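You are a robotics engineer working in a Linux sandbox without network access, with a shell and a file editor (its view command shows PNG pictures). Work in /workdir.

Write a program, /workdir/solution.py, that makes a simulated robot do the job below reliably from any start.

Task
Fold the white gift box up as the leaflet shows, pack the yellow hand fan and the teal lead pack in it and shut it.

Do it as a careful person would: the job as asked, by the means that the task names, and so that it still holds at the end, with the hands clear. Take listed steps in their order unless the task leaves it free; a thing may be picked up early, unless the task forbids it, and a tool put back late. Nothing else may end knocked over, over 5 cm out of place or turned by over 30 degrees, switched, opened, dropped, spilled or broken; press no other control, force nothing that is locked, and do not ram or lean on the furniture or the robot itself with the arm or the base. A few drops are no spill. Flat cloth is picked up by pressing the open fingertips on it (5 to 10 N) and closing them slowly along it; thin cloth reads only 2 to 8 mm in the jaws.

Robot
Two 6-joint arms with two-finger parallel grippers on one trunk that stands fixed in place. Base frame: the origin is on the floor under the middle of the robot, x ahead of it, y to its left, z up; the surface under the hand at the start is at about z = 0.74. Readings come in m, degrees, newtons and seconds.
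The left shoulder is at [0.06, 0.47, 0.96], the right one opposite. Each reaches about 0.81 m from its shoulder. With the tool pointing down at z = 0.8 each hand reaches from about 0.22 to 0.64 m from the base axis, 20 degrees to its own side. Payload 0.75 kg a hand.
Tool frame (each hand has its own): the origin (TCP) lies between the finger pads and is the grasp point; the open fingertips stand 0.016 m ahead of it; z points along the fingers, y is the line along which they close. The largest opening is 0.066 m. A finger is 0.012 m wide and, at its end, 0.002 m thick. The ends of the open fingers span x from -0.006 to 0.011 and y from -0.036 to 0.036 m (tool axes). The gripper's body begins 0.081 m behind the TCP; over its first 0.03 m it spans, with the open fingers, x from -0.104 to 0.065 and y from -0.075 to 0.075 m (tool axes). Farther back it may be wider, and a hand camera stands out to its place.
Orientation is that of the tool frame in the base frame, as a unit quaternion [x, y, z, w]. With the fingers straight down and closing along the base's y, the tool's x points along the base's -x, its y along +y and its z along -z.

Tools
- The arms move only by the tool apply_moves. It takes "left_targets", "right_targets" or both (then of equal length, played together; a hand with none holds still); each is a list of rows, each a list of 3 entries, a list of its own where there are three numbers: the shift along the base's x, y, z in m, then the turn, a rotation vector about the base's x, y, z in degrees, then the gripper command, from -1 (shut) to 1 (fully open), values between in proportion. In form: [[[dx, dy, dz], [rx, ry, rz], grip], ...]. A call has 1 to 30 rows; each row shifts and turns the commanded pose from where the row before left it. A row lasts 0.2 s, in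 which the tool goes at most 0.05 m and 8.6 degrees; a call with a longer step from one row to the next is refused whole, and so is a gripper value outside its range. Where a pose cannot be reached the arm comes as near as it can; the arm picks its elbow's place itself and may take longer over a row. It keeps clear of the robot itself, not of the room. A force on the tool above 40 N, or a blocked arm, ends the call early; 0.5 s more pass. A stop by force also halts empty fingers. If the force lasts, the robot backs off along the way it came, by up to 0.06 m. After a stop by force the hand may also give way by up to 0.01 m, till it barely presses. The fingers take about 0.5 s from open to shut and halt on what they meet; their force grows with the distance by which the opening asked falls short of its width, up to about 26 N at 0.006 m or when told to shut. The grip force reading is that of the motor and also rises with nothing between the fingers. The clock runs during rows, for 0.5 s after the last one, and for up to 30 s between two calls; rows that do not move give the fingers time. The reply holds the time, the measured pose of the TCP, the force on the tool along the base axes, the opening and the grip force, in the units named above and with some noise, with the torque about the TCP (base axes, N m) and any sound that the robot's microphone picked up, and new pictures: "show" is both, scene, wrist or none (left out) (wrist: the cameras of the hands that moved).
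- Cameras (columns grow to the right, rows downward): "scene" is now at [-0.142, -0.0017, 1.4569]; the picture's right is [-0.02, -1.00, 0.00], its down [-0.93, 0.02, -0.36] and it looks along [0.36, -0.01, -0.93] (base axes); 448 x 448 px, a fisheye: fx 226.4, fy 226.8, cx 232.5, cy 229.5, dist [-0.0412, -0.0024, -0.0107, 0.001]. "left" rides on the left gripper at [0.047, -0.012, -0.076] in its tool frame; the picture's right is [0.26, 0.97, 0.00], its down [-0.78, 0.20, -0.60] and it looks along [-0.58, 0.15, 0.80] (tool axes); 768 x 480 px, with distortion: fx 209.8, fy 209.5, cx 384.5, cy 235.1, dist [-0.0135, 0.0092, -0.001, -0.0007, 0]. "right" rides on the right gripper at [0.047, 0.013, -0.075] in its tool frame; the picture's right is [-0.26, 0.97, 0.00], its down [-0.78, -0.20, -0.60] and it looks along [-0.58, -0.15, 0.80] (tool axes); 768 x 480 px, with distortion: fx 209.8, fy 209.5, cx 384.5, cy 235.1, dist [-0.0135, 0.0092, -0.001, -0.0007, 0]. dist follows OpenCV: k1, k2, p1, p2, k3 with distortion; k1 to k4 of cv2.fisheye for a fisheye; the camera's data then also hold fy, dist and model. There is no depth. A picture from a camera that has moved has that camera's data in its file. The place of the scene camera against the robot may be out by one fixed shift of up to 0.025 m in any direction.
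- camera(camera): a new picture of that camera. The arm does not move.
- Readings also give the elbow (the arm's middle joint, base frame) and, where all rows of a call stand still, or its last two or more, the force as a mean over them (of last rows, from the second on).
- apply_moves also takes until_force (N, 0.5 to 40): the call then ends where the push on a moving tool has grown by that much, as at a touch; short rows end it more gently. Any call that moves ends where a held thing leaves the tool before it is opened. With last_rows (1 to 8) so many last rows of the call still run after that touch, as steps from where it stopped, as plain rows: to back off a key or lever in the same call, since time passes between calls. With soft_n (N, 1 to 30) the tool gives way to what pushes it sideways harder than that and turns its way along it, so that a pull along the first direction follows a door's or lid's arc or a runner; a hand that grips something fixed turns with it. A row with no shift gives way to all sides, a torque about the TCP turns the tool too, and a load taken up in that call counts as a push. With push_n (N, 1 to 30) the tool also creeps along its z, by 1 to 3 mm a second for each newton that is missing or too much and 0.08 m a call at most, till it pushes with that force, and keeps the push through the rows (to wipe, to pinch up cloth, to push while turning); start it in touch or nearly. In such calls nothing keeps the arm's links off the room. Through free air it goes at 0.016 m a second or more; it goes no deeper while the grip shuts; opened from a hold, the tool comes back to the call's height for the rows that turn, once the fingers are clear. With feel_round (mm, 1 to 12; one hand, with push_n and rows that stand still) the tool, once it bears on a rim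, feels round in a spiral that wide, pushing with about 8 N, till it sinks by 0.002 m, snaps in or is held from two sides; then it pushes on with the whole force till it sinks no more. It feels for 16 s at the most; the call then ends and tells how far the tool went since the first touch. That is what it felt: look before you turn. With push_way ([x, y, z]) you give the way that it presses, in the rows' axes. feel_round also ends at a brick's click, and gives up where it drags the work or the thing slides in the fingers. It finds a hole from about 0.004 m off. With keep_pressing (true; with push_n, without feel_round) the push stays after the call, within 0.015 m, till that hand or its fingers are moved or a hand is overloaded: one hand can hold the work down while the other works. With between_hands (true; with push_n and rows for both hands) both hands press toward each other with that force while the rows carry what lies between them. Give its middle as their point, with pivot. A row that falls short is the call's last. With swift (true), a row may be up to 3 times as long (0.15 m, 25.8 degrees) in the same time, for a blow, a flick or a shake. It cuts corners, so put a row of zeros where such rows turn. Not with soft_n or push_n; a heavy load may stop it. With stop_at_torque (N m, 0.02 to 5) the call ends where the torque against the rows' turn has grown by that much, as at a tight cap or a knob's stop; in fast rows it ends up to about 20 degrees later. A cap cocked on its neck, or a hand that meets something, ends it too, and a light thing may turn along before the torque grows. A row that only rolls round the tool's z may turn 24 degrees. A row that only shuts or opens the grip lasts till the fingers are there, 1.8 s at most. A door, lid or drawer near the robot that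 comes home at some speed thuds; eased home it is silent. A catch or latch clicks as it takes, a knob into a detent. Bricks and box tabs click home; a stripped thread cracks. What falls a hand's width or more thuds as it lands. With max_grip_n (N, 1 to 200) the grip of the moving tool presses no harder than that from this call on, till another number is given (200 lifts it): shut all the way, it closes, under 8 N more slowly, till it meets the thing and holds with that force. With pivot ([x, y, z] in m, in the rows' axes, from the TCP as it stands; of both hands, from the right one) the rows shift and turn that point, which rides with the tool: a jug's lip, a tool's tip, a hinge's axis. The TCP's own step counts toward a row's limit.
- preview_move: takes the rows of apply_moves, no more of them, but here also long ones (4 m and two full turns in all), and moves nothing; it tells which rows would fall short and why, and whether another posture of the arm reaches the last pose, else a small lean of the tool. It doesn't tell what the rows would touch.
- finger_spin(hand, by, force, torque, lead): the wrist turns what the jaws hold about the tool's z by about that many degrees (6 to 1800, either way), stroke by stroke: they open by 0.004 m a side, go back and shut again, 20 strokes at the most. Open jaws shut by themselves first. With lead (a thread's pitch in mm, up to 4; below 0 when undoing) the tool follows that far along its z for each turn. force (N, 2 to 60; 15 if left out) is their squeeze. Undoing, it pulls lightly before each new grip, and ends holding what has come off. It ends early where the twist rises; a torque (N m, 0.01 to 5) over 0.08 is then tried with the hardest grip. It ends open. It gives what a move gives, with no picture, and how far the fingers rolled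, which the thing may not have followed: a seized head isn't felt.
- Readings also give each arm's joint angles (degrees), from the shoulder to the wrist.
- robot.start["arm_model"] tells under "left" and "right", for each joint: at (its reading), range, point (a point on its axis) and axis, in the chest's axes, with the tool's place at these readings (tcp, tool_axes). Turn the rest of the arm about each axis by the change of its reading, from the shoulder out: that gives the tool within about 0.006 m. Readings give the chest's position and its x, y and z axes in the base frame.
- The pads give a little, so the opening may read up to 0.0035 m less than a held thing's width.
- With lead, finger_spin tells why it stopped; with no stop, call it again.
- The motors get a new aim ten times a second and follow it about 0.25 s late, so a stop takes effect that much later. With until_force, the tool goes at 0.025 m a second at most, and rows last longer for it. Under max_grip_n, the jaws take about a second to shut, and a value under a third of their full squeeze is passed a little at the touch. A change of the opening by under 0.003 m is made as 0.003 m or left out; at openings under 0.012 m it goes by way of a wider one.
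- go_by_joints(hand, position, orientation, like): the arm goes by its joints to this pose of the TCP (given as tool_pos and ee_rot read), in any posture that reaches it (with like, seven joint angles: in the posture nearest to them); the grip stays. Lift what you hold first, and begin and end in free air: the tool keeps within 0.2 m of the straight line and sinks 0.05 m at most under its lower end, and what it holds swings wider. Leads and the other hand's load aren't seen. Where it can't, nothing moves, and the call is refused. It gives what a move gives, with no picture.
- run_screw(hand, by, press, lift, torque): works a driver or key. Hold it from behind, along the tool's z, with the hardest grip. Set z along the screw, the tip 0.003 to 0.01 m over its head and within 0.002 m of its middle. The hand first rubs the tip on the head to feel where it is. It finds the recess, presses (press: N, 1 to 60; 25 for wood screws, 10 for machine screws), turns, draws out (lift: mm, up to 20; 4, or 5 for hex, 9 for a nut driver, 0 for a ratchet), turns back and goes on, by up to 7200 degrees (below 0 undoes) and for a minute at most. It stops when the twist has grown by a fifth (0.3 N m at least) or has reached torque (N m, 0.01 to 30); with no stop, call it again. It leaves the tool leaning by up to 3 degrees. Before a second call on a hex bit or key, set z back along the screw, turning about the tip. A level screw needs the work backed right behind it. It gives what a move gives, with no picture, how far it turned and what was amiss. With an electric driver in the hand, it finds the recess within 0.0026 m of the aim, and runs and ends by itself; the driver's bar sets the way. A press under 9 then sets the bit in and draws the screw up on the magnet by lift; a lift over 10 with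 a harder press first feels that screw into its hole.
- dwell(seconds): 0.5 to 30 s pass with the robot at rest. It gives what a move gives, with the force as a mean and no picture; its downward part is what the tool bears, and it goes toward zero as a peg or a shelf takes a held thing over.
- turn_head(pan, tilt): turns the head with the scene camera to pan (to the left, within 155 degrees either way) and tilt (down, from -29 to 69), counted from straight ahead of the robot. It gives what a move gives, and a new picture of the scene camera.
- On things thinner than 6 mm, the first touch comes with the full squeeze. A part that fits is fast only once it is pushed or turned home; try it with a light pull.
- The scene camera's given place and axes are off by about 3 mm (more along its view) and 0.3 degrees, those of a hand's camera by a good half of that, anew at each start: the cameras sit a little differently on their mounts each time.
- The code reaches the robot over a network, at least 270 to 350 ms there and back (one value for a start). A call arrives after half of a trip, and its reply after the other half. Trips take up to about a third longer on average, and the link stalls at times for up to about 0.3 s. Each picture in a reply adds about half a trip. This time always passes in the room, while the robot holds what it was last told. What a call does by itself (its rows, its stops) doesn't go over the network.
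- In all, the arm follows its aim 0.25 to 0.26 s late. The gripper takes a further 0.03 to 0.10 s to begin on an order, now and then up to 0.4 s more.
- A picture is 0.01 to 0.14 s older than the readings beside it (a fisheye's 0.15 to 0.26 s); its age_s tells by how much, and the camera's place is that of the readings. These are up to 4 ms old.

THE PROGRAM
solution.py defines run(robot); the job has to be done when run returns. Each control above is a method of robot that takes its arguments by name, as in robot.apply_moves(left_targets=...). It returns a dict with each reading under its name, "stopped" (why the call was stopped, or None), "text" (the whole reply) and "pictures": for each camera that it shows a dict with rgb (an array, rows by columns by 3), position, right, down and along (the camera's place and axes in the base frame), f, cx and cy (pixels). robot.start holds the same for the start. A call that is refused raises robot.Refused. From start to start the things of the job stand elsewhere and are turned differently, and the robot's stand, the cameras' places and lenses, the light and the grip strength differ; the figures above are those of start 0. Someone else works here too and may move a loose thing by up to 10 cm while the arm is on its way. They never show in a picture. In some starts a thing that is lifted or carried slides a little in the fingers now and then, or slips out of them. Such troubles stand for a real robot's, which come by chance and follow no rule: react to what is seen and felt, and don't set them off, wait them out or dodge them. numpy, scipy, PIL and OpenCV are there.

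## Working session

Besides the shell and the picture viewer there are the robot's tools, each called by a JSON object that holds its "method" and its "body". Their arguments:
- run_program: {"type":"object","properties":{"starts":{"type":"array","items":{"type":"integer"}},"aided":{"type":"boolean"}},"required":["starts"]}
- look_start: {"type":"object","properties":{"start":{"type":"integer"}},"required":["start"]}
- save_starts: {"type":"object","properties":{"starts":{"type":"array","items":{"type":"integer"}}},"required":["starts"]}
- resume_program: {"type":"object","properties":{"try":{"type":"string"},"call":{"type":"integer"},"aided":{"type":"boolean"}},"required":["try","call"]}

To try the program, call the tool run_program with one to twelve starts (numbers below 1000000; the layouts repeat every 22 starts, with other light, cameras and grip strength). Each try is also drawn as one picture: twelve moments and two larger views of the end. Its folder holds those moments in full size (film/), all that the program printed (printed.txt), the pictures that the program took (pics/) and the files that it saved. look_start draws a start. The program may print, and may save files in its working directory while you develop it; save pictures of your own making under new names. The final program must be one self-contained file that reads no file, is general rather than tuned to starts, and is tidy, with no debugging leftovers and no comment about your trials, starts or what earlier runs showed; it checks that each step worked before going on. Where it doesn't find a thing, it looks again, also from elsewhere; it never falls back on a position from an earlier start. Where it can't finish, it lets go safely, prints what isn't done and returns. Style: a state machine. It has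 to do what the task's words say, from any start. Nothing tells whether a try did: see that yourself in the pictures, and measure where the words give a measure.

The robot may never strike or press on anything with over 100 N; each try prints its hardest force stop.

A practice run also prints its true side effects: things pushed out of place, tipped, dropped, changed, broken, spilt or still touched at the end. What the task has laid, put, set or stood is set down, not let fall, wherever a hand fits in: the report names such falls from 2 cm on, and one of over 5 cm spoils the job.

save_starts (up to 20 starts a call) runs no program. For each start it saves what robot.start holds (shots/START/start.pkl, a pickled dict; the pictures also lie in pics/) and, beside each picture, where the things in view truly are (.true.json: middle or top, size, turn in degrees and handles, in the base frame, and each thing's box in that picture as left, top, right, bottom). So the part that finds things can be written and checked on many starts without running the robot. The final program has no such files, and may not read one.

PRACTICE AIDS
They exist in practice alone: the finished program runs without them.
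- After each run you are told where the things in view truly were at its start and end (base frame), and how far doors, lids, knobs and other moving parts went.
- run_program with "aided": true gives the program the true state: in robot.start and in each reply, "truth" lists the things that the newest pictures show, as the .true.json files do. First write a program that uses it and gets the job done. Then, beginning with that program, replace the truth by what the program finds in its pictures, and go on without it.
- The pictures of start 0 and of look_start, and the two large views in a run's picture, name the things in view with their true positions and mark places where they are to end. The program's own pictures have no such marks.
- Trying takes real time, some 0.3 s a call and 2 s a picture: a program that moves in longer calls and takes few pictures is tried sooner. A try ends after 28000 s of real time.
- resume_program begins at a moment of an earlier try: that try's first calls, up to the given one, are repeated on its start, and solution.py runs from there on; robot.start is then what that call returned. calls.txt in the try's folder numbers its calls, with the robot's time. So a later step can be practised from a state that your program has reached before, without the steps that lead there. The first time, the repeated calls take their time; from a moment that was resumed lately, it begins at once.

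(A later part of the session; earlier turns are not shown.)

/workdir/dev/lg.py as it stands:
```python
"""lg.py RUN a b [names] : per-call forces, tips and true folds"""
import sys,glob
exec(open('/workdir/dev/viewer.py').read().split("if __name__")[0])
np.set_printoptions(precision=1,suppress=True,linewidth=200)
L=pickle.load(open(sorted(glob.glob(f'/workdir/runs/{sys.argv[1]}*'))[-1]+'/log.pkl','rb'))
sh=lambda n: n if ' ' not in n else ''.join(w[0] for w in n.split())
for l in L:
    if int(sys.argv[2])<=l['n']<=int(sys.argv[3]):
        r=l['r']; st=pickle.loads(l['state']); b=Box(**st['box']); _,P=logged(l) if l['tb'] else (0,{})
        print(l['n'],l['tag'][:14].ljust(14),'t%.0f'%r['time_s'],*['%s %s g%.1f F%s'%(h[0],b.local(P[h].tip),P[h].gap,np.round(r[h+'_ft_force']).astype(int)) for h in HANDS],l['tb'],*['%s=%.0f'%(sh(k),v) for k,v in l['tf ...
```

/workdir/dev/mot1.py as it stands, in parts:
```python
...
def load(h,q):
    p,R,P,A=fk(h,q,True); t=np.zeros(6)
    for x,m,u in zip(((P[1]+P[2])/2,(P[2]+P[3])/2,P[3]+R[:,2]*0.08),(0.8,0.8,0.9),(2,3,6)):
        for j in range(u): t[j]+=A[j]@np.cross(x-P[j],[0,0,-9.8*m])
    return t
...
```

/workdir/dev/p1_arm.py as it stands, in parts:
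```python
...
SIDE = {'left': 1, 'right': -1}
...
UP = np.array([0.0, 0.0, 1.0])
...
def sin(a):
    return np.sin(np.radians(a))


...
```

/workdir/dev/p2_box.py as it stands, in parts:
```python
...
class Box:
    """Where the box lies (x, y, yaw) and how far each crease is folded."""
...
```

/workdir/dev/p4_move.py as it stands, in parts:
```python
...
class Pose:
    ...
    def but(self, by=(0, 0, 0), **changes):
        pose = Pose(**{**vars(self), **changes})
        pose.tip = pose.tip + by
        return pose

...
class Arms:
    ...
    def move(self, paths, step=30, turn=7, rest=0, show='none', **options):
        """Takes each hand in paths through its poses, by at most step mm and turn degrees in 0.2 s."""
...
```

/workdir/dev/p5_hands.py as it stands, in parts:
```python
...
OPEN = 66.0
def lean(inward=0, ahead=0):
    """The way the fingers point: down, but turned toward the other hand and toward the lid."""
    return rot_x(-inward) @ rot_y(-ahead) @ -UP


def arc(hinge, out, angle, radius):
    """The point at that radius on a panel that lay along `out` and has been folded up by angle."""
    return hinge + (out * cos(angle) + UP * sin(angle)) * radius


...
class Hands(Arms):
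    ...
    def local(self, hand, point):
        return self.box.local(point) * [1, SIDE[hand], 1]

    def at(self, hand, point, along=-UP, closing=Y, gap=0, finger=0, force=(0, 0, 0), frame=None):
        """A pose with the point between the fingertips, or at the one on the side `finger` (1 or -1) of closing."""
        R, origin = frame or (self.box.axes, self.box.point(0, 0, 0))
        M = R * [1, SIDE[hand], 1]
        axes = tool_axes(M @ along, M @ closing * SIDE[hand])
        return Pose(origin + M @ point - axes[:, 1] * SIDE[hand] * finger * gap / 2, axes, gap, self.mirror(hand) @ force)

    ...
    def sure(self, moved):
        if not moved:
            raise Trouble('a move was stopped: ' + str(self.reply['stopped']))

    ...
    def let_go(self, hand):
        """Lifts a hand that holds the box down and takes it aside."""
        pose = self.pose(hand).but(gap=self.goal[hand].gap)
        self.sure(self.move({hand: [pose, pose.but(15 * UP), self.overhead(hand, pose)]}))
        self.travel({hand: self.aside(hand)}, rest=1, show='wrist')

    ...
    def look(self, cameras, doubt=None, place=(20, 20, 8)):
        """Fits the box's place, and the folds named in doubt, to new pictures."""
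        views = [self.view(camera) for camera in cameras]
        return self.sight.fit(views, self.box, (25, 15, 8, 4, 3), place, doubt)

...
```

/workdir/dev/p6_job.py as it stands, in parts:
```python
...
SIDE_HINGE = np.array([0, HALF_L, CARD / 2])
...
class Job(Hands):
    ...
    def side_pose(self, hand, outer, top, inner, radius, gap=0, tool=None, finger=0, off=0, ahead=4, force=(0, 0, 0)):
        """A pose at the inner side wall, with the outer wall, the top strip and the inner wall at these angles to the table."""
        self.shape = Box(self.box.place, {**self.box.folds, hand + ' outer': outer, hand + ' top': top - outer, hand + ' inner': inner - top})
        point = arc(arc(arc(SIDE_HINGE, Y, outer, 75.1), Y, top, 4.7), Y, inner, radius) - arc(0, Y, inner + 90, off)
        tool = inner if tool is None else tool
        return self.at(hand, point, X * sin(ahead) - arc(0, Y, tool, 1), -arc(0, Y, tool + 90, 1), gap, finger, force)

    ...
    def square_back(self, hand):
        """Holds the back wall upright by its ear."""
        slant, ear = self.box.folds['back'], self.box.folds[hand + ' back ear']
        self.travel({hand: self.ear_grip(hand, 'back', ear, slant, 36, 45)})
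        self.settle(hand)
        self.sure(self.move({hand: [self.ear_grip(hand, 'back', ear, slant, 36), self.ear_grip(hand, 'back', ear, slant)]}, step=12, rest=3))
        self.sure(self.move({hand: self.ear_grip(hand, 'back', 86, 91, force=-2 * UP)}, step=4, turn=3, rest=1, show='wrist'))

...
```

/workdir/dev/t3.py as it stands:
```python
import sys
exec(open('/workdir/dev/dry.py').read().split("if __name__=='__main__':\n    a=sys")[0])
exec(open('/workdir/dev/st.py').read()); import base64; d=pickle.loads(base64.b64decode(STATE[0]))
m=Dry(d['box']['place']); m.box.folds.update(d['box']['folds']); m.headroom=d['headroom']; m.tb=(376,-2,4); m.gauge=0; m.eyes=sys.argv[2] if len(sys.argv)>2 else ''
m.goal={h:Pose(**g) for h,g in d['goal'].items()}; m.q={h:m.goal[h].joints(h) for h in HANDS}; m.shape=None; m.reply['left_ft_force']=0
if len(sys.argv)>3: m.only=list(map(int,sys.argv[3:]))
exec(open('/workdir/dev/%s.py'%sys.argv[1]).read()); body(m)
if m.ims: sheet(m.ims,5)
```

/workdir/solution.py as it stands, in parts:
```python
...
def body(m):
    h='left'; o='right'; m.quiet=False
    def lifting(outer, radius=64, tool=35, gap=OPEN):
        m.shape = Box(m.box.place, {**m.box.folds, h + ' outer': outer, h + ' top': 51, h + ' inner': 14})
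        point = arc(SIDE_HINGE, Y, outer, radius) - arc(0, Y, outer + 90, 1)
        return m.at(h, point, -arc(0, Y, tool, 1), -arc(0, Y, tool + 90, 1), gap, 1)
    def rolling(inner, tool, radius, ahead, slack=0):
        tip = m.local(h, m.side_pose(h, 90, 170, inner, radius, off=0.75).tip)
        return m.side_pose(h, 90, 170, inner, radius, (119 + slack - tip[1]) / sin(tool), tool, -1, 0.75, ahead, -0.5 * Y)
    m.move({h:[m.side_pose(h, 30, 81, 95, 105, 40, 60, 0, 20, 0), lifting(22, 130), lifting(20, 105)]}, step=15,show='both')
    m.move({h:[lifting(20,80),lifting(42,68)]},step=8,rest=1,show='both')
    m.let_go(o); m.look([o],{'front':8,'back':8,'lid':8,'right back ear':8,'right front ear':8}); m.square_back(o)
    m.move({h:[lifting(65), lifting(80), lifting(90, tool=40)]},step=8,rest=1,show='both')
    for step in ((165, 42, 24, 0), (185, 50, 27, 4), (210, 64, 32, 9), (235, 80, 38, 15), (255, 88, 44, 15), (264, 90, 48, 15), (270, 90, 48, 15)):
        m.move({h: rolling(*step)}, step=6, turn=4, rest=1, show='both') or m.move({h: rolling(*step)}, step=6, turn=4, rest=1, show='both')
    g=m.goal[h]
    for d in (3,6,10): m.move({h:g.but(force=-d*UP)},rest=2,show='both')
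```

{"method": "resume_program", "body": {"try": "050_start2", "call": 118, "aided": true}}

```text
start 2: the program ran to its end; ended at 381 s after 21 calls; force stops 0; side effects: gift box right back ear is still touched; gift box left side is still touched; gift box left inner is still touched; picture: runs/052_start2/film.png
truly, at the start (base frame, m): white gift box middle [0.312, 0.018, 0.741], turned -86.0 degrees; yellow hand fan middle [0.448, 0.446, 0.774], turned -15.0 degrees; white gift box inside top [0.316, 0.018, 0.742], turned -86.0 degrees; teal lead pack middle [0.44, -0.285, 0.751], turned -155.0 degrees; white gift box left back ear middle [0.393, 0.163, 0.741], turned to 0.0 degrees (shut 90.0, open 0.0); white gift box left lid wing middle [0.484, 0.167, 0.741], turned to 0.0 degrees (shut 90.0, open 0.0); white gift box left inner wall middle [0.298, 0.253, 0.741], turned to 0.0 degrees (shut 90.0, open 0.0); white gift box right outer wall middle [0.322, -0.138, 0.741], turned to -0.0 degrees (shut 90.0, open 0.0); white gift box right back ear middle [0.41, -0.116, 0.741], turned to 0.0 degrees (shut 90.0, open 0.0); white gift box left wall top middle [0.3, 0.214, 0.741], turned to 0.0 degrees (shut 90.0, open 0.0); white gift box back wall middle [0.403, 0.024, 0.741], turned to -0.0 degrees (shut 90.0, open 0.0); white gift box right wall top middle [0.324, -0.177, 0.741], turned to 0.0 degrees (shut 90.0, open 0.0); white gift box left outer wall middle [0.303, 0.174, 0.741], turned to -0.0 degrees (shut 90.0, open 0.0); white gift box right front ear middle [0.232, -0.127, 0.741], turned to -0.0 degrees (shut 90.0, open 0.0); white gift box front wall middle [0.222, 0.013, 0.741], turned to -0.0 degrees (shut 90.0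, open 0.0); white gift box right inner wall middle [0.327, -0.216, 0.741], turned to 0.0 degrees (shut 90.0, open 0.0)
truly, at the end (base frame, m): white gift box middle [0.384, -0.003, 0.742], turned -87.0 degrees; yellow hand fan middle [0.448, 0.446, 0.774], turned -15.0 degrees; white gift box inside top [0.388, -0.002, 0.743], turned -87.0 degrees; teal lead pack middle [0.442, -0.288, 0.751], turned -158.0 degrees; white gift box left inner wall middle [0.377, 0.111, 0.779], turned to 95.0 degrees (shut 90.0, open 0.0); white gift box left outer wall middle [0.377, 0.116, 0.779], turned to 89.7 degrees (shut 90.0, open 0.0); white gift box left back ear middle [0.406, 0.115, 0.776], turned to 89.5 degrees (shut 90.0, open 0.0); white gift box left wall top middle [0.377, 0.114, 0.816], turned to 85.4 degrees (shut 90.0, open 0.0); white gift box right back ear middle [0.419, -0.118, 0.778], turned to 87.3 degrees (shut 90.0, open 0.0); white gift box left front ear middle [0.347, 0.112, 0.777], turned to 89.5 degrees (shut 90.0, open 0.0); white gift box right front ear middle [0.36, -0.122, 0.778], turned to 85.3 degrees (shut 90.0, open 0.0); white gift box right lid wing middle [0.492, -0.111, 0.849], turned to 80.9 degrees (shut 90.0, open 0.0); white gift box right outer wall middle [0.392, -0.158, 0.742], turned to 0.1 degrees (shut 90.0, open 0.0); white gift box right wall top middle [0.395, -0.198, 0.743], turned to -0.0 degrees (shut 90.0, open 0.0); white gift box left lid wing middle [0.479, 0.114, 0.848], turned to 89.1 degrees (shut 90.0, open 0.0); white gift box back wall middle [0.436, 0.001, 0.779], turned to 90.9 degrees (shut 90.0, open 0.0)
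truly, parts that move: white gift box left back ear turns from 90 (shut) to 0 (open) degrees: 0 at the start, 0 to 89.5 on the way, 89.5 at the end; white gift box left lid wing turns from 90 (shut) to 0 (open) degrees: 0 at the start, 0 to 89.6 on the way, 89.1 at the end; white gift box left inner wall turns from 90 (shut) to 0 (open) degrees: 0 at the start, 0 to 107.7 on the way, 95 at the end; white gift box right outer wall turns from 90 (shut) to 0 (open) degrees: -0 at the start, -0 to 0.5 on the way, 0.1 at the end; white gift box right back ear turns from 90 (shut) to 0 (open) degrees: 0 at the start, 0 to 88.2 on the way, 87.3 at the end; white gift box left wall top turns from 90 (shut) to 0 (open) degrees: 0 at the start, -0.2 to 99.1 on the way, 85.4 at the end; white gift box back wall turns from 90 (shut) to 0 (open) degrees: -0 at the start, -0 to 92 on the way, 90.9 at the end; white gift box right wall top turns from 90 (shut) to 0 (open) degrees: 0 at the start, 0 to 0 on the way, -0 at the end
#119  l e[-1  2 -2] | 
#120  l e[ 0  3 -5] | li=32 lo=44 lt=59
#121 let_go r e[0 2 2] | 
  look 122 t346 [393.  -2.   2.] err [-1.1 -1.1  0.3] 132 front=90/90(0) back=69/75(11) lid=-84/-86(6) rbe=84/82(7) rfe=88/85(14)
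#124 square_bac r e[ 1 -1  1] w0.8 | lo=41 rbe=84
#125 square_bac r e[4 0 7] w0.8 | back=92 box=(392,1,2.0,1) lbe=88 li=34 lt=61
#126  l e[-1  3 -6] | box=(392,0,2.0,1) li=27 lo=86 lt=52
#127  l e[-1  1 -2] | box=(385,-3,5.0,1) li=31 lt=59 rbe=88
#128  l e[ 0  1 -1] | box=(385,-3,4.0,1) li=43 lo=84 lt=63
#129  l e[0 0 0] | box=(384,-3,4.0,1) li=67 lo=86 lt=60
#130  l e[-2 -2 -2] | li=85 lo=88 lt=66
#131  l e[-2 -1 -1] | box=(384,-2,4.0,1) lbe=90 lfe=90 li=82 lt=87
#132  l e[-2 -4  2] | box=(383,-2,4.0,0) li=87 lo=90 lt=84
  !! 133 stopped in row 2 (left hand): the held thing left the tool; the commanded pose is now the measured one []
#135 jump<recover l e[0 0 0] w5.7 | box=(383,-3,3.0,0) li=108 lt=72
#136  l e[ 0 -4  2] w5.7 | box=(384,-3,3.0,0)
#137  l e[ 0 -4  2] w5.7 | li=106 lt=74
#138  l e[ 0 -4  2] w5.7 | li=103 lt=78
#139  l e[-1 -4  1] w6.0 | li=97 lt=84
real 85 (384, -3, 3.0, 0) back=91 front=90 lbe=90 lfe=90 li=97 lo=90 lt=84 lw=89 lid=-86 rbe=87 rfe=85 rw=81
```

```bash
cd /workdir && python3 - <<'EOF'
import pickle
L=pickle.load(open('runs/052_start2/log.pkl','rb'))
print(L[-1]['r']['text'][:1500]); print([k for k in L[-1]['r']])
import json
for n,t in L[-1]['tt'].items():
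    if 'left' in n and ('inner' in n or 'top' in n): print(n,t)
EOF
python3 dev/lg.py 052_start2 130 139 lo lt li; ls runs/052_start2/pics | tail -8
```

```text
time_s: 380.8
left_tool_pos: [0.3854, 0.117, 0.786]
left_ee_rot: [-0.037, 0.992, 0.004, 0.116]
left_ft_force: [0.6, -0.6, 14.3]
left_mean force: [0.65, -0.58, 13.55]
left_moment: [-0.14, -0.14, -0.07]
left_width: 0.006
left_grip_force: 12.2
left_joint angles: [51.9, 35.2, 0.0, 94.3, -16.0, 44.2, 67.1]
left_elbow: [0.197, 0.2961, 1.171]
right_tool_pos: [0.4143, -0.1166, 0.8146]
right_ee_rot: [-0.028, 0.993, 0.026, 0.11]
right_ft_force: [0.5, 1.0, 0.0]
right_mean force: [0.43, 0.41, -0.39]
right_moment: [-0.19, 0.04, 0.0]
right_width: 0.0008
right_grip_force: 33.2
right_joint angles: [47.7, 33.2, 0.0, 91.1, -9.9, 45.2, 50.8]
right_elbow: [0.2038, -0.3118, 1.1779]
left joints allow a turn about the tool's z of: [240.0, -100.0]
chest position: [0.0001, -0.0001, 0.96]
chest axes: [[1.0, 0.0, 0.0001], [0.0, 1.0, 0.0001], [-0.0001, -0.0001, 1.0]]
head pan, tilt: [0.1, 61.9]
['stopped', 'text', 'time_s', 'left_tool_pos', 'left_ee_rot', 'left_ft_force', 'left_moment', 'left_width', 'left_grip_force', 'left_joint angles', 'left_elbow', 'right_tool_pos', 'right_ee_rot', 'right_ft_force', 'right_moment', 'right_width', 'right_grip_force', 'right_joint angles', 'right_elbow', "left joints allow a turn about the tool's z of", 'chest position', 'chest axes', 'head pan, tilt', 'truth', 'pictures', 'arm_model', "right joints allow a turn about the tool's z of", 'left_mean force', 'right_mean force', 'stopped in row 2 (left hand)']
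left inner wall {'name': 'white gift box left inner wall', 'centre': [0.377, 0.111, 0.78], 'handles': [[0.377, 0.111, 0.75]], 'moves': 'turns', 'axis': [1.0, 0.06, 0.0], 'pivot': [0.377, 0.111, 0.817], 'now': 96.7, 'shut_open': [90.0, 0.0]}
left wall top {'name': 'white gift box left wall top', 'centre': [0.377, 0.114, 0.816], 'moves': 'turns', 'axis': [1.0, 0.06, 0.0], 'pivot': [0.377, 0.116, 0.816], 'now': 83.6, 'shut_open': [90.0, 0.0]}
130                t366 l [ -2.3 103.   41.7] g29.7 F[-5  7  3] r [  21.2 -118.    56.1] g0.8 F[ 2  1 -1] (384, -3, 4.0, 1) li=85 lt=66 lo=88
131                t368 l [ -2.5 108.7  32.7] g17.5 F[-5  7  2] r [  20.6 -117.3   56.1] g0.8 F[ 2  2 -2] (384, -2, 4.0, 1) li=82 lt=87 lo=89
132                t370 l [ -2.5 108.7  31.2] g13.0 F[-5  5  7] r [  20.  -117.7   55.6] g0.8 F[ 2  0 -1] (383, -2, 4.0, 0) li=87 lt=84 lo=90
133                t372 l [ -1.2 110.7  31.2] g5.7 F[ 1 -1  0] r [  20.7 -118.6   56.4] g0.8 F[ 0  0 -1] (384, -3, 4.0, 0) li=108 lt=72 lo=90
134 jump<recover   t373 l [ -0.9 110.8  31.2] g5.7 F[1 0 1] r [  20.3 -118.7   56.3] g0.8 F[-1 -1  0] (384, -3, 3.0, 0) li=108 lt=72 lo=90
135 jump<recover   t374 l [ -0.9 111.4  30.4] g5.7 F[ 3 -6 -1] r [  20.3 -118.7   56.3] g0.8 F[-1 -1 -1] (383, -3, 3.0, 0) li=108 lt=72 lo=90
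136                t375 l [ -0.2 111.4  30.8] g5.7 F[-6  6  8] r [  20.1 -118.5   56.3] g0.8 F[ 0  0 -1] (384, -3, 3.0, 0) li=107 lt=73 lo=90
137                t377 l [ -0.4 111.8  30.8] g5.7 F[-4  2 12] r [  20.1 -118.5   56.3] g0.8 F[0 0 0] (384, -3, 3.0, 0) li=106 lt=74 lo=90
138                t379 l [ -0.1 112.1  30.4] g5.7 F[-1 -1 12] r [  20.1 -118.5   56.3] g0.8 F[ 0  1 -1] (384, -3, 3.0, 0) li=103 lt=78 lo=90
139                t381 l [ -0.5 112.4  29.4] g6.0 F[ 1 -1 14] r [  20.1 -118.5   56.3] g0.8 F[0 1 0] (384, -3, 3.0, 0) li=97 lt=84 lo=90
176_left.json
176_left.png
176_scene.json
176_scene.png
177_left.json
177_left.png
177_scene.json
177_scene.png
```

```bash
cd /workdir && cat > dev/b7.py <<'EOF'
def body(m):
    h='left'; o='right'; m.quiet=False
    g=m.goal[h]
    m.move({h:g.but(force=-14*UP)},rest=2,show='both')
    m.move({h:g.but(force=-14*UP,gap=0)},rest=4,show='both')
    m.move({h:g.but(force=-18*UP,gap=0)},rest=2,show='both')
    m.move({h:g.but(force=0*UP,gap=0)},rest=2,show='both')
    m.move({h:m.side_pose(h,90,180,270,48,30,90,0,-2,15)},rest=3,show='both')
EOF
./mr b7 052_start2 139
```

```text
 380.8
```

{"method": "resume_program", "body": {"try": "052_start2", "call": 139, "aided": true}}

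```text
start 2: the program ran to its end; ended at 393 s after 5 calls; force stops 0; side effects: gift box right back ear is still touched; picture: runs/053_start2/film.png
truly, at the start (base frame, m): white gift box middle [0.312, 0.018, 0.741], turned -86.0 degrees; yellow hand fan middle [0.448, 0.446, 0.774], turned -15.0 degrees; white gift box inside top [0.316, 0.018, 0.742], turned -86.0 degrees; teal lead pack middle [0.44, -0.285, 0.751], turned -155.0 degrees; white gift box left back ear middle [0.393, 0.163, 0.741], turned to 0.0 degrees (shut 90.0, open 0.0); white gift box left lid wing middle [0.484, 0.167, 0.741], turned to 0.0 degrees (shut 90.0, open 0.0); white gift box left inner wall middle [0.298, 0.253, 0.741], turned to 0.0 degrees (shut 90.0, open 0.0); white gift box right outer wall middle [0.322, -0.138, 0.741], turned to -0.0 degrees (shut 90.0, open 0.0); white gift box right back ear middle [0.41, -0.116, 0.741], turned to 0.0 degrees (shut 90.0, open 0.0); white gift box left wall top middle [0.3, 0.214, 0.741], turned to 0.0 degrees (shut 90.0, open 0.0); white gift box back wall middle [0.403, 0.024, 0.741], turned to -0.0 degrees (shut 90.0, open 0.0); white gift box right wall top middle [0.324, -0.177, 0.741], turned to 0.0 degrees (shut 90.0, open 0.0); white gift box left outer wall middle [0.303, 0.174, 0.741], turned to -0.0 degrees (shut 90.0, open 0.0); white gift box right front ear middle [0.232, -0.127, 0.741], turned to -0.0 degrees (shut 90.0, open 0.0); white gift box front wall middle [0.222, 0.013, 0.741], turned to -0.0 degrees (shut 90.0, open 0.0); white gift box right inner wall middle [0.327, -0.216, 0.741], turned to 0.0 degrees (shut 90.0, open 0.0)
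truly, at the end (base frame, m): white gift box middle [0.386, 0.003, 0.742], turned -89.0 degrees; yellow hand fan middle [0.448, 0.446, 0.774], turned -15.0 degrees; white gift box inside top [0.39, 0.004, 0.743], turned -89.0 degrees; teal lead pack middle [0.442, -0.288, 0.751], turned -158.0 degrees; white gift box left outer wall middle [0.384, 0.122, 0.78], turned to 89.7 degrees (shut 90.0, open 0.0); white gift box left inner wall middle [0.384, 0.117, 0.781], turned to 92.5 degrees (shut 90.0, open 0.0); white gift box left front ear middle [0.354, 0.119, 0.778], turned to 89.5 degrees (shut 90.0, open 0.0); white gift box left back ear middle [0.414, 0.12, 0.779], turned to 89.5 degrees (shut 90.0, open 0.0); white gift box right back ear middle [0.418, -0.114, 0.778], turned to 84.5 degrees (shut 90.0, open 0.0); white gift box left wall top middle [0.383, 0.12, 0.817], turned to 87.8 degrees (shut 90.0, open 0.0); white gift box right front ear middle [0.358, -0.115, 0.777], turned to 85.3 degrees (shut 90.0, open 0.0); white gift box right lid wing middle [0.491, -0.11, 0.85], turned to 80.9 degrees (shut 90.0, open 0.0); white gift box right outer wall middle [0.389, -0.153, 0.742], turned to 0.3 degrees (shut 90.0, open 0.0); white gift box right wall top middle [0.39, -0.192, 0.742], turned to -0.0 degrees (shut 90.0, open 0.0); white gift box back wall middle [0.439, 0.004, 0.781], turned to 89.8 degrees (shut 90.0, open 0.0); white gift box front wall middle [0.332, 0.003, 0.779], turned to 89.7 degrees (shut 90.0, open 0.0)
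truly, parts that move: white gift box left back ear turns from 90 (shut) to 0 (open) degrees: 0 at the start, 0 to 89.5 on the way, 89.5 at the end; white gift box left lid wing turns from 90 (shut) to 0 (open) degrees: 0 at the start, 0 to 89.1 on the way, 89.1 at the end; white gift box left inner wall turns from 90 (shut) to 0 (open) degrees: 0 at the start, 0 to 107.7 on the way, 92.5 at the end; white gift box right outer wall turns from 90 (shut) to 0 (open) degrees: -0 at the start, -0.2 to 0.5 on the way, 0.3 at the end; white gift box right back ear turns from 90 (shut) to 0 (open) degrees: 0 at the start, 0 to 88.2 on the way, 84.5 at the end; white gift box left wall top turns from 90 (shut) to 0 (open) degrees: 0 at the start, 0 to 88 on the way, 87.8 at the end; white gift box back wall turns from 90 (shut) to 0 (open) degrees: -0 at the start, -0 to 92 on the way, 89.8 at the end; white gift box right wall top turns from 90 (shut) to 0 (open) degrees: 0 at the start, 0 to 0 on the way, -0 at the end
  !! 140 None ['heard: click, click']
#140  l e[ -9   2 -16] w7.5 | box=(380,3,3.0,0) li=92 lt=88
#141  l e[ -9   2 -16] w5.3 | 
#142  l e[ -9   2 -16] w5.3 | 
#143  l e[ -5   3 -15] w5.3 | box=(383,4,2.0,1) rbe=85
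#144  l e[ -3   4 -13] | box=(386,4,1.0,1)
real 20 (386, 4, 1.0, 1) back=90 front=90 lbe=90 lfe=90 li=92 lo=90 lt=88 lw=89 lid=-86 rbe=84 rfe=85 rw=81
```

```bash
cd /workdir
cat > dev/b6.py <<'EOF'
def body(m):
    h='left'; o='right'; m.quiet=False; at=partial(m.side_pose,h)
    def lifting(outer, radius=64, tool=35, gap=OPEN):
        m.shape = Box(m.box.place, {**m.box.folds, h + ' outer': outer, h + ' top': 5, h + ' inner': 40})
        point = arc(SIDE_HINGE, Y, outer, radius) - arc(0, Y, outer + 90, 1)
        return m.at(h, point, -arc(0, Y, tool, 1), -arc(0, Y, tool + 90, 1), gap, 1)
    def rolling(inner, tool, radius, ahead, slack=0):
        tip = m.local(h, m.side_pose(h, 90, 140, inner, radius, off=0.75).tip)
        return m.side_pose(h, 90, 140, inner, radius, (119 + slack - tip[1]) / sin(tool), tool, -1, 0.75, ahead, -0.5 * Y)
    m.move({h:[at(70,72,100,9),at(45,47,95,9),at(45,47,92,9,24)]},step=10,rest=1,show='both')
    m.move({h:[at(45,47,92,100,36), at(45, 47, 90, 105, 40, 60, 0, 20, 0), lifting(35, 140), lifting(30, 105)]}, step=15,show='both')
    m.move({h:[lifting(30,80),lifting(48,68),lifting(65), lifting(80), lifting(90, tool=40)]},step=8,rest=1,show='both')
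    for step in ((165, 42, 26, 0), (185, 50, 29, 4), (210, 64, 34, 9), (235, 80, 38, 15), (252, 88, 40, 15), (260, 90, 40, 15)):
        m.move({h: rolling(*step)}, step=6, turn=4, rest=1, show='both') or m.move({h: rolling(*step)}, step=6, turn=4, rest=1, show='both')
    def straddle(z,gap,down=0): return m.at(h,[0,116,z],lean(0,15),Y,gap,0,-down*UP)
    for grip in (12,18):
        m.move({h:straddle(45,14)},rest=1,show='both')
        m.move({h:straddle(45,0)},rest=6,show='both',max_grip_n=grip) or m.move({h:straddle(45,0)},rest=6,show='both',max_grip_n=grip)
        for z in (42,36,28): m.move({h:straddle(z,0,grip)},step=3,rest=1,show='both')
        m.move({h:straddle(28,14)},rest=2,show='both')
    m.move({h:straddle(45,30)},rest=3,show='both',max_grip_n=200)
EOF
./mr b6 050_start2 113 && timeout 100 python3 dev/t3.py b6
```

```text
crease_sid 318.8
```

{"method": "resume_program", "body": {"try": "050_start2", "call": 113, "aided": true}}

```text
start 2: the program ran to its end; ended at 401 s after 43 calls; force stops 9, the hardest at 47 N; side effects: gift box is still touched; gift box left roll is still touched; gift box left inner is still touched; picture: runs/054_start2/film.png
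truly, at the start (base frame, m): white gift box middle [0.312, 0.018, 0.741], turned -86.0 degrees; yellow hand fan middle [0.448, 0.446, 0.774], turned -15.0 degrees; white gift box inside top [0.316, 0.018, 0.742], turned -86.0 degrees; teal lead pack middle [0.44, -0.285, 0.751], turned -155.0 degrees; white gift box left back ear middle [0.393, 0.163, 0.741], turned to 0.0 degrees (shut 90.0, open 0.0); white gift box left lid wing middle [0.484, 0.167, 0.741], turned to 0.0 degrees (shut 90.0, open 0.0); white gift box left inner wall middle [0.298, 0.253, 0.741], turned to 0.0 degrees (shut 90.0, open 0.0); white gift box right outer wall middle [0.322, -0.138, 0.741], turned to -0.0 degrees (shut 90.0, open 0.0); white gift box right back ear middle [0.41, -0.116, 0.741], turned to 0.0 degrees (shut 90.0, open 0.0); white gift box left wall top middle [0.3, 0.214, 0.741], turned to 0.0 degrees (shut 90.0, open 0.0); white gift box back wall middle [0.403, 0.024, 0.741], turned to -0.0 degrees (shut 90.0, open 0.0); white gift box right wall top middle [0.324, -0.177, 0.741], turned to 0.0 degrees (shut 90.0, open 0.0); white gift box left outer wall middle [0.303, 0.174, 0.741], turned to -0.0 degrees (shut 90.0, open 0.0); white gift box right front ear middle [0.232, -0.127, 0.741], turned to -0.0 degrees (shut 90.0, open 0.0); white gift box front wall middle [0.222, 0.013, 0.741], turned to -0.0 degrees (shut 90.0, open 0.0); white gift box right inner wall middle [0.327, -0.216, 0.741], turned to 0.0 degrees (shut 90.0, open 0.0)
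truly, at the end (base frame, m): white gift box middle [0.389, -0.001, 0.741], turned -88.0 degrees; yellow hand fan middle [0.448, 0.446, 0.774], turned -15.0 degrees; white gift box inside top [0.393, 0.0, 0.742], turned -88.0 degrees; teal lead pack middle [0.442, -0.288, 0.751], turned -158.0 degrees; white gift box left wall top middle [0.383, 0.133, 0.817], turned to -1.0 degrees (shut 90.0, open 0.0); white gift box left inner wall middle [0.384, 0.123, 0.855], turned to 28.1 degrees (shut 90.0, open 0.0); white gift box left back ear middle [0.424, 0.119, 0.782], turned to 86.0 degrees (shut 90.0, open 0.0); white gift box left outer wall middle [0.384, 0.125, 0.778], turned to 78.8 degrees (shut 90.0, open 0.0); white gift box left front ear middle [0.354, 0.114, 0.777], turned to 88.7 degrees (shut 90.0, open 0.0); white gift box right front ear middle [0.364, -0.12, 0.777], turned to 85.3 degrees (shut 90.0, open 0.0); white gift box front wall middle [0.335, -0.003, 0.778], turned to 88.9 degrees (shut 90.0, open 0.0); white gift box right back ear middle [0.434, -0.118, 0.782], turned to 81.4 degrees (shut 90.0, open 0.0); white gift box back wall middle [0.452, 0.002, 0.777], turned to 74.9 degrees (shut 90.0, open 0.0); white gift box right outer wall middle [0.396, -0.156, 0.741], turned to 0.2 degrees (shut 90.0, open 0.0); white gift box left lid wing middle [0.514, 0.115, 0.831], turned to 89.0 degrees (shut 90.0, open 0.0); white gift box lid middle [0.513, 0.005, 0.803], turned to -86.2 degrees (shut 90.0, open 0.0)
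truly, parts that move: white gift box left back ear turns from 90 (shut) to 0 (open) degrees: 0 at the start, 0 to 91.5 on the way, 86 at the end; white gift box left lid wing turns from 90 (shut) to 0 (open) degrees: 0 at the start, 0 to 89.6 on the way, 89 at the end; white gift box left inner wall turns from 90 (shut) to 0 (open) degrees: 0 at the start, -20.6 to 77.2 on the way, 28.1 at the end; white gift box right outer wall turns from 90 (shut) to 0 (open) degrees: -0 at the start, -0 to 0.4 on the way, 0.2 at the end; white gift box right back ear turns from 90 (shut) to 0 (open) degrees: 0 at the start, 0 to 82.1 on the way, 81.4 at the end; white gift box left wall top turns from 90 (shut) to 0 (open) degrees: 0 at the start, -19.7 to 15.8 on the way, -1 at the end; white gift box back wall turns from 90 (shut) to 0 (open) degrees: -0 at the start, -0 to 77 on the way, 74.9 at the end; white gift box right wall top turns from 90 (shut) to 0 (open) degrees: 0 at the start, 0 to 0 on the way, -0 at the end
,1) lfe=90 li=39 lt=-20
  !! 123 stopped in row 2 (left hand): the held thing left the tool; the commanded pose is now the measured one []
#125 jump<recover l e[0 0 0] | box=(389,1,3.0,0) li=17 lt=-5
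#126  l e[14 -4 28] w9.7 | lfe=95 li=15
  !! 127 stopped in row 4 (left hand): the force on the tool passed its limit at 46 N (the readings are from after the stop); the commanded pose is now the measured one []
#129 jump<recover l e[1 2 1] w1.8 | box=(389,0,3.0,0) lbe=92 lfe=112 li=7
  !! 130 stopped in row 10 (left hand): the force on the tool passed its limit at 44 N (the readings are from after the stop); the commanded pose is now the measured one []
#132 jump<recover l e[0 0 0] w1.8 | lfe=101
  !! 133 stopped in row 10 (left hand): the force on the tool passed its limit at 45 N (the readings are from after the stop); the commanded pose is now the measured one []
#135 jump<recover l e[0 0 0] w1.8 | 
  !! 136 stopped in row 4 (left hand): the force on the tool passed its limit at 41 N (the readings are from after the stop); the commanded pose is now the measured one []
#138 jump<recover l e[0 0 0] | lfe=103 li=12
#139  l e[16 -5 28] | lbe=89 lfe=89 li=15 lo=88
  !! 140 stopped in row 1 (left hand): the force on the tool passed its limit at 46 N (the readings are from after the stop); the commanded pose is now the measured one []
#142 jump<recover l e[ 0 -1  0] w7.5 | li=10 lo=90
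#143  l e[16 -1 28] w1.5 | lbe=91 lfe=106 li=8
  !! 144 stopped in row 5 (left hand): the force on the tool passed its limit at 47 N (the readings are from after the stop); the commanded pose is now the measured one []
#146 jump<recover l e[0 0 0] w1.5 | lfe=98
  !! 147 stopped in row 10 (left hand): the force on the tool passed its limit at 42 N (the readings are from after the stop); the commanded pose is now the measured one []
#149 jump<recover l e[0 0 0] w1.5 | box=(389,0,2.0,0)
  !! 150 stopped in row 10 (left hand): the force on the tool passed its limit at 46 N (the readings are from after the stop); the commanded pose is now the measured one []
#152 jump<recover l e[0 0 0] w1.5 | box=(389,-1,2.0,0) lfe=100
  !! 153 stopped in row 4 (left hand): the force on the tool passed its limit at 40 N (the readings are from after the stop); the commanded pose is now the measured one []
#155 jump<recover l e[0 0 0] | lfe=96 li=12
#156  l e[16 -1 23] | lbe=86 lfe=89 li=28 lo=79 lt=-1
real 116 (389, -1, 2.0, 0) back=75 front=89 lbe=86 lfe=89 li=28 lo=79 lw=89 lid=-86 rbe=81 rfe=85 rw=81
```

```bash
cd /workdir && head -14 runs/054_start2/printed.txt | cut -c1-150; python3 dev/viewer.py 054_start2 f 114 115 116 117 118 119 120 121
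```

```text
#114  l e[ 0 -1 -2] | lbe=81 li=33 lo=42 lt=5
#115  l e[-1  2 -3] | lo=39
#116  l e[ 1  4 -5] | lbe=88 li=6 lo=85 lt=-1
#117  l e[3 0 7] | lbe=90 lfe=91 li=-21 lo=90
#118  l e[4 0 3] | box=(390,1,2.0,0) li=-15
#119  l e[12 -1 13] | box=(390,1,3.0,0) li=-4 lt=3
#120  l e[15 -3 23] | box=(390,1,3.0,1) lfe=94 li=10
#121  l e[16 -4 27] | li=34 lt=-16
#122  l e[16 -6 28] | box=(389,1,3.0,1) lfe=90 li=39 lt=-20
  !! 123 stopped in row 2 (left hand): the held thing left the tool; the commanded pose is now the measured one []
#125 jump<recover l e[0 0 0] | box=(389,1,3.0,0) li=17 lt=-5
#126  l e[14 -4 28] w9.7 | lfe=95 li=15
  !! 127 stopped in row 4 (left hand): the force on the tool passed its limit at 46 N (the readings are from after the stop); the commanded pose is no
#129 jump<recover l e[1 2 1] w1.8 | box=(389,0,3.0,0) lbe=92 lfe=112 li=7
```

View /workdir/v.png

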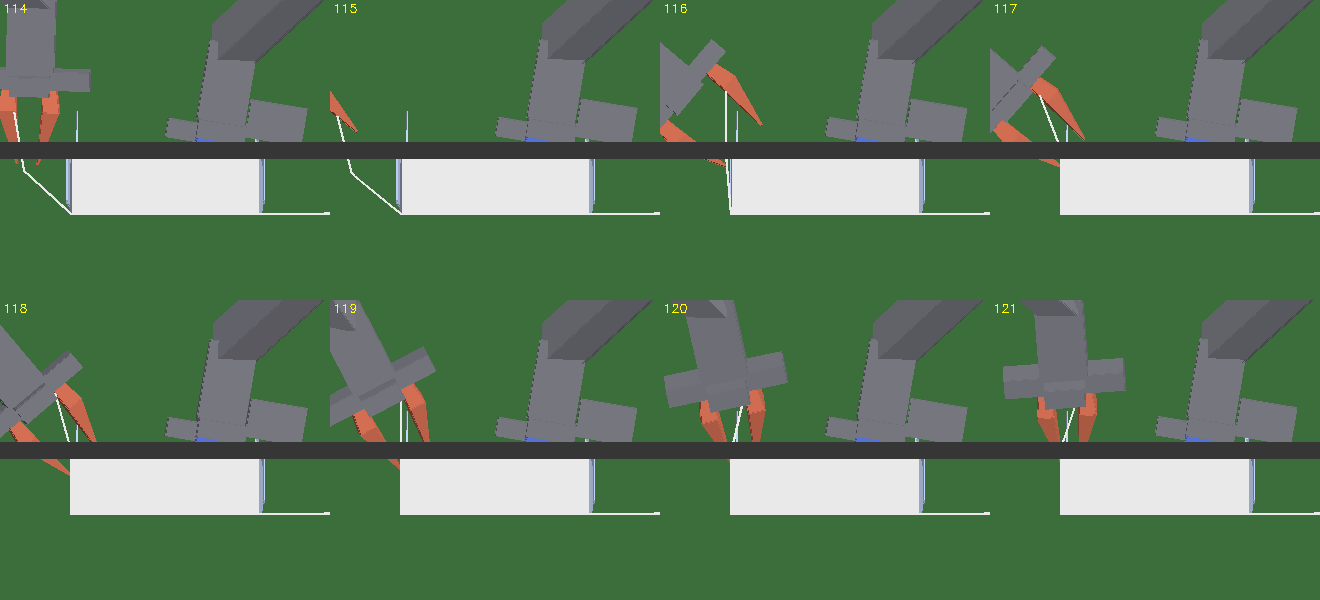

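```bash
cd /workdir && python3 - <<'EOF'
s=open('dev/b6.py').read()
s=s.replace("""    m.move({h:[at(70,72,100,9),at(45,47,95,9),at(45,47,92,9,24)]},step=10,rest=1,show='both')
    m.move({h:[at(45,47,92,100,36), at(45, 47, 90, 105, 40, 60, 0, 20, 0), lifting(35, 140), lifting(30, 105)]}, step=15,show='both')
    m.move({h:[lifting(30,80),lifting(48,68),lifting(65), lifting(80), lifting(90, tool=40)]},step=8,rest=1,show='both')
""","""    m.move({h:[at(45,47,92,105,36), at(45, 47, 90, 105, 40, 60, 0, 45, 0), lifting(25, 170),lifting(12, 150), lifting(14, 105)]}, step=15,show='both')
    m.move({h:[lifting(22,72),lifting(45,66)]},step=8,rest=1,show='both')
    m.move({h:[lifting(65), lifting(80), lifting(90, tool=40)]},step=8,rest=1,show='both')
""")
s=s.replace("for grip in (12,18):","for grip in (12,):")
s=s.replace("m.move({h:straddle(45,14)},rest=1,show='both')","m.sure(m.move({h:straddle(45,14)},rest=1,show='both'))")
open('dev/b6.py','w').write(s)
EOF
./mr b6 054_start2 114 && timeout 100 python3 dev/t3.py b6
```

```text
 321.7
```

{"method": "resume_program", "body": {"try": "054_start2", "call": 114, "aided": true}}

```text
start 2: the program ran to its end; ended at 371 s after 22 calls; force stops 0; side effects: gift box is still touched; gift box left inner is still touched; picture: runs/055_start2/film.png
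truly, at the start (base frame, m): white gift box middle [0.312, 0.018, 0.741], turned -86.0 degrees; yellow hand fan middle [0.448, 0.446, 0.774], turned -15.0 degrees; white gift box inside top [0.316, 0.018, 0.742], turned -86.0 degrees; teal lead pack middle [0.44, -0.285, 0.751], turned -155.0 degrees; white gift box left back ear middle [0.393, 0.163, 0.741], turned to 0.0 degrees (shut 90.0, open 0.0); white gift box left lid wing middle [0.484, 0.167, 0.741], turned to 0.0 degrees (shut 90.0, open 0.0); white gift box left inner wall middle [0.298, 0.253, 0.741], turned to 0.0 degrees (shut 90.0, open 0.0); white gift box right outer wall middle [0.322, -0.138, 0.741], turned to -0.0 degrees (shut 90.0, open 0.0); white gift box right back ear middle [0.41, -0.116, 0.741], turned to 0.0 degrees (shut 90.0, open 0.0); white gift box left wall top middle [0.3, 0.214, 0.741], turned to 0.0 degrees (shut 90.0, open 0.0); white gift box back wall middle [0.403, 0.024, 0.741], turned to -0.0 degrees (shut 90.0, open 0.0); white gift box right wall top middle [0.324, -0.177, 0.741], turned to 0.0 degrees (shut 90.0, open 0.0); white gift box left outer wall middle [0.303, 0.174, 0.741], turned to -0.0 degrees (shut 90.0, open 0.0); white gift box right front ear middle [0.232, -0.127, 0.741], turned to -0.0 degrees (shut 90.0, open 0.0); white gift box front wall middle [0.222, 0.013, 0.741], turned to -0.0 degrees (shut 90.0, open 0.0); white gift box right inner wall middle [0.327, -0.216, 0.741], turned to 0.0 degrees (shut 90.0, open 0.0)
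truly, at the end (base frame, m): white gift box middle [0.39, 0.002, 0.741], turned -87.0 degrees; yellow hand fan middle [0.448, 0.446, 0.774], turned -15.0 degrees; white gift box inside top [0.394, 0.003, 0.742], turned -87.0 degrees; teal lead pack middle [0.442, -0.288, 0.751], turned -158.0 degrees; white gift box left inner wall middle [0.385, 0.106, 0.784], turned to 115.5 degrees (shut 90.0, open 0.0); white gift box left outer wall middle [0.384, 0.121, 0.779], turned to 89.8 degrees (shut 90.0, open 0.0); white gift box left wall top middle [0.384, 0.119, 0.818], turned to 46.7 degrees (shut 90.0, open 0.0); white gift box left front ear middle [0.354, 0.117, 0.777], turned to 89.5 degrees (shut 90.0, open 0.0); white gift box right front ear middle [0.365, -0.117, 0.777], turned to 85.4 degrees (shut 90.0, open 0.0); white gift box front wall middle [0.336, 0.0, 0.778], turned to 89.7 degrees (shut 90.0, open 0.0); white gift box back wall middle [0.451, 0.005, 0.778], turned to 78.5 degrees (shut 90.0, open 0.0); white gift box right outer wall middle [0.397, -0.154, 0.741], turned to 0.3 degrees (shut 90.0, open 0.0); white gift box left lid wing middle [0.509, 0.118, 0.835], turned to 89.1 degrees (shut 90.0, open 0.0); white gift box lid middle [0.51, 0.008, 0.807], turned to -86.5 degrees (shut 90.0, open 0.0); white gift box right lid wing middle [0.519, -0.106, 0.835], turned to 80.9 degrees (shut 90.0, open 0.0); white gift box right inner wall middle [0.4, -0.232, 0.741], turned to -0.0 degrees (shut 90.0, open 0.0)
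truly, parts that move: white gift box left back ear turns from 90 (shut) to 0 (open) degrees: 0 at the start, 0 to 90.3 on the way, 90.3 at the end; white gift box left lid wing turns from 90 (shut) to 0 (open) degrees: 0 at the start, 0 to 89.2 on the way, 89.1 at the end; white gift box left inner wall turns from 90 (shut) to 0 (open) degrees: 0 at the start, 0 to 128.8 on the way, 115.5 at the end; white gift box right outer wall turns from 90 (shut) to 0 (open) degrees: -0 at the start, -0 to 0.3 on the way, 0.3 at the end; white gift box right back ear turns from 90 (shut) to 0 (open) degrees: 0 at the start, 0 to 81.6 on the way, 81.5 at the end; white gift box left wall top turns from 90 (shut) to 0 (open) degrees: 0 at the start, -0.2 to 59.6 on the way, 46.7 at the end; white gift box back wall turns from 90 (shut) to 0 (open) degrees: -0 at the start, -0 to 78.5 on the way, 78.5 at the end; white gift box right wall top turns from 90 (shut) to 0 (open) degrees: 0 at the start, 0 to 0 on the way, 0 at the end
#115  l e[ 0  3 -3] | 
#116  l e[ 0  3 -5] | li=35 lo=75
#117  l e[ 1  3 -4] | lbe=89 li=46 lo=89 lt=7
#118  l e[ 1  1 -2] | box=(390,1,2.0,0) li=72 lt=12
#119  l e[ 0  1 -2] | lfe=90 li=87 lt=14
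#120  l e[ 0  0 -1] | li=111
#121  l e[ 0 -2  0] | li=129 lt=16
  !! 122 stopped in row 3 (left hand): the held thing left the tool; the commanded pose is now the measured one []
#124 jump<recover l e[0 0 0] | li=120 lt=39
#125  l e[ 0 -2  1] | lt=41
  !! 126 stopped in row 2 (left hand): the held thing left the tool; the commanded pose is now the measured one []
#128 jump<recover l e[0 0 0] | lt=47
#129  l e[ 0 -3  1] | 
#130  l e[-1 -4 -3] | lt=49
#131  l e[-2 -2 -3] w6.5 | back=77 box=(390,2,3.0,0) li=124 lt=54
#132  l e[-2 -1 -2] w6.5 | li=122 lt=56
#133  l e[-5 -1 -5] w6.3 | lt=58
#134  l e[-5 -1 -4] w5.7 | li=120 lt=60
#135  l e[ -6   0 -10] | lt=56
#136  l e[-3 -1 -4] | li=116 lt=47
real 66 (390, 2, 3.0, 0) back=78 front=90 lbe=90 lfe=90 li=116 lo=90 lt=47 lw=89 lid=-86 rbe=82 rfe=85 rw=81
```

```bash
cd /workdir && python3 - <<'EOF'
s=open('dev/b6.py').read()
a=s.index("    m.move({h:[at(45,47,92,105"); b=s.index("    m.move({h:[lifting(65)")
s=s[:a]+"""    m.let_go(o); m.look([o],{'front':8,'back':8,'lid':8,'right back ear':8,'right front ear':8}); m.square_back(o)
    m.move({h:[lifting(22,72),lifting(45,66)]},step=8,rest=1,show='both')
"""+s[b:]
s=s.replace("for grip in (12,):","for grip in (12,20):")
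open('dev/b7.py','w').write(s)
EOF
./mr b7 055_start2 115 && timeout 100 python3 dev/t3.py b7
```

```text
 327.9
```

{"method": "resume_program", "body": {"try": "055_start2", "call": 115, "aided": true}}

```text
start 2: the program ran to its end; ended at 392 s after 26 calls; force stops 0; side effects: gift box right back ear is still touched; gift box left inner is still touched; picture: runs/056_start2/film.png
truly, at the start (base frame, m): white gift box middle [0.312, 0.018, 0.741], turned -86.0 degrees; yellow hand fan middle [0.448, 0.446, 0.774], turned -15.0 degrees; white gift box inside top [0.316, 0.018, 0.742], turned -86.0 degrees; teal lead pack middle [0.44, -0.285, 0.751], turned -155.0 degrees; white gift box left back ear middle [0.393, 0.163, 0.741], turned to 0.0 degrees (shut 90.0, open 0.0); white gift box left lid wing middle [0.484, 0.167, 0.741], turned to 0.0 degrees (shut 90.0, open 0.0); white gift box left inner wall middle [0.298, 0.253, 0.741], turned to 0.0 degrees (shut 90.0, open 0.0); white gift box right outer wall middle [0.322, -0.138, 0.741], turned to -0.0 degrees (shut 90.0, open 0.0); white gift box right back ear middle [0.41, -0.116, 0.741], turned to 0.0 degrees (shut 90.0, open 0.0); white gift box left wall top middle [0.3, 0.214, 0.741], turned to 0.0 degrees (shut 90.0, open 0.0); white gift box back wall middle [0.403, 0.024, 0.741], turned to -0.0 degrees (shut 90.0, open 0.0); white gift box right wall top middle [0.324, -0.177, 0.741], turned to 0.0 degrees (shut 90.0, open 0.0); white gift box left outer wall middle [0.303, 0.174, 0.741], turned to -0.0 degrees (shut 90.0, open 0.0); white gift box right front ear middle [0.232, -0.127, 0.741], turned to -0.0 degrees (shut 90.0, open 0.0); white gift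 box front wall middle [0.222, 0.013, 0.741], turned to -0.0 degrees (shut 90.0, open 0.0); white gift box right inner wall middle [0.327, -0.216, 0.741], turned to 0.0 degrees (shut 90.0, open 0.0)
truly, at the end (base frame, m): white gift box middle [0.398, 0.007, 0.742], turned -94.0 degrees; yellow hand fan middle [0.448, 0.446, 0.774], turned -15.0 degrees; white gift box inside top [0.402, 0.007, 0.743], turned -94.0 degrees; teal lead pack middle [0.442, -0.288, 0.751], turned -158.0 degrees; white gift box left front ear middle [0.376, 0.125, 0.779], turned to 89.4 degrees (shut 90.0, open 0.0); white gift box left inner wall middle [0.405, 0.106, 0.789], turned to 112.2 degrees (shut 90.0, open 0.0); white gift box left outer wall middle [0.407, 0.126, 0.78], turned to 88.9 degrees (shut 90.0, open 0.0); white gift box left wall top middle [0.407, 0.125, 0.82], turned to 40.5 degrees (shut 90.0, open 0.0); white gift box right back ear middle [0.419, -0.115, 0.777], turned to 79.4 degrees (shut 90.0, open 0.0); white gift box right front ear middle [0.359, -0.108, 0.777], turned to 85.3 degrees (shut 90.0, open 0.0); white gift box right lid wing middle [0.492, -0.115, 0.848], turned to 80.9 degrees (shut 90.0, open 0.0); white gift box right outer wall middle [0.387, -0.148, 0.741], turned to 0.4 degrees (shut 90.0, open 0.0); white gift box right wall top middle [0.384, -0.188, 0.741], turned to 0.2 degrees (shut 90.0, open 0.0); white gift box front wall middle [0.344, 0.011, 0.779], turned to 89.0 degrees (shut 90.0, open 0.0); white gift box back wall middle [0.451, 0.003, 0.78], turned to 90.6 degrees (shut 90.0, open 0.0); white gift box left lid wing middle [0.508, 0.109, 0.85], turned to 89.1 degrees (shut 90.0, open 0.0)
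truly, parts that move: white gift box left back ear turns from 90 (shut) to 0 (open) degrees: 0 at the start, 0 to 90.2 on the way, 89.4 at the end; white gift box left lid wing turns from 90 (shut) to 0 (open) degrees: 0 at the start, 0 to 89.2 on the way, 89.1 at the end; white gift box left inner wall turns from 90 (shut) to 0 (open) degrees: 0 at the start, 0 to 137.4 on the way, 112.2 at the end; white gift box right outer wall turns from 90 (shut) to 0 (open) degrees: -0 at the start, -0 to 1.4 on the way, 0.4 at the end; white gift box right back ear turns from 90 (shut) to 0 (open) degrees: 0 at the start, 0 to 86.2 on the way, 79.4 at the end; white gift box left wall top turns from 90 (shut) to 0 (open) degrees: 0 at the start, -0.2 to 56.2 on the way, 40.5 at the end; white gift box back wall turns from 90 (shut) to 0 (open) degrees: -0 at the start, -0 to 92 on the way, 90.6 at the end; white gift box right wall top turns from 90 (shut) to 0 (open) degrees: 0 at the start, 0 to 0.2 on the way, 0.2 at the end
#116 let_go r e[-1  3  1] | 
  look 117 t335 [394.  -2.   2.] err [-1.5 -1.2  0.2] 134 front=90/90(0) back=70/75(11) lid=-85/-87(6) rbe=84/82(8) rfe=89/85(14)
#119 square_bac r e[ 1 -1  3] w0.8 | box=(391,1,2.0,0) rbe=84
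#120 square_bac r e[ 4 -1  8] w0.8 | back=92 box=(392,1,2.0,0) lbe=88 rbe=86
#121  l e[ 0  3 -5] | lo=76
#122  l e[ 0  3 -4] | box=(391,0,2.0,0) lbe=90 lfe=90 li=46 lo=90 lt=7
#123  l e[ 1  1 -1] | box=(390,0,2.0,0) li=72 lo=88 lt=12
#124  l e[0 1 0] | li=84 lo=90 lt=14
#125  l e[1 0 0] | li=107
#126  l e[-1 -1 -2] | box=(390,-1,2.0,0) li=135
#127  l e[-1 -2  1] | box=(389,-1,2.0,0) li=137 lt=24
#128  l e[-1 -3  0] | box=(390,-1,2.0,0) li=130 lt=40
#129  l e[-2 -2 -2] | box=(388,3,1.0,1) li=132
#130  l e[-1  0 -1] w5.3 | li=126 lt=53
#131  l e[-4  1 -3] w5.5 | box=(387,2,2.0,0) lt=55
#132  l e[-4  1 -3] w5.7 | li=124
#133  l e[-5  1 -1] w5.7 | 
#134  l e[ -6   5 -12] | box=(388,5,1.0,0) li=126 lt=53 rbe=84
#135  l e[-2  1 -4] | box=(392,7,-1.0,1) li=124 lt=45 rbe=82
#136  l e[-1  2 -3] w5.5 | box=(394,4,-1.0,2) li=126 lt=53
#137  l e[-6  1 -7] w5.5 | box=(391,2,0.0,0) lt=55 rbe=84
#138  l e[-6  1 -2] w5.7 | li=124
#139  l e[-6  0  3] w5.7 | 
#140  l e[ -6   7 -15] | box=(392,5,-1.0,0) li=126 lt=53 rbe=82
#141  l e[-2  0 -3] | box=(398,7,-4.0,0) li=113 lt=40 rbe=79
real 93 (398, 7, -4.0, 0) back=91 front=89 lbe=89 lfe=89 li=113 lo=89 lt=40 lw=89 lid=-87 rbe=79 rfe=85 rw=81
```

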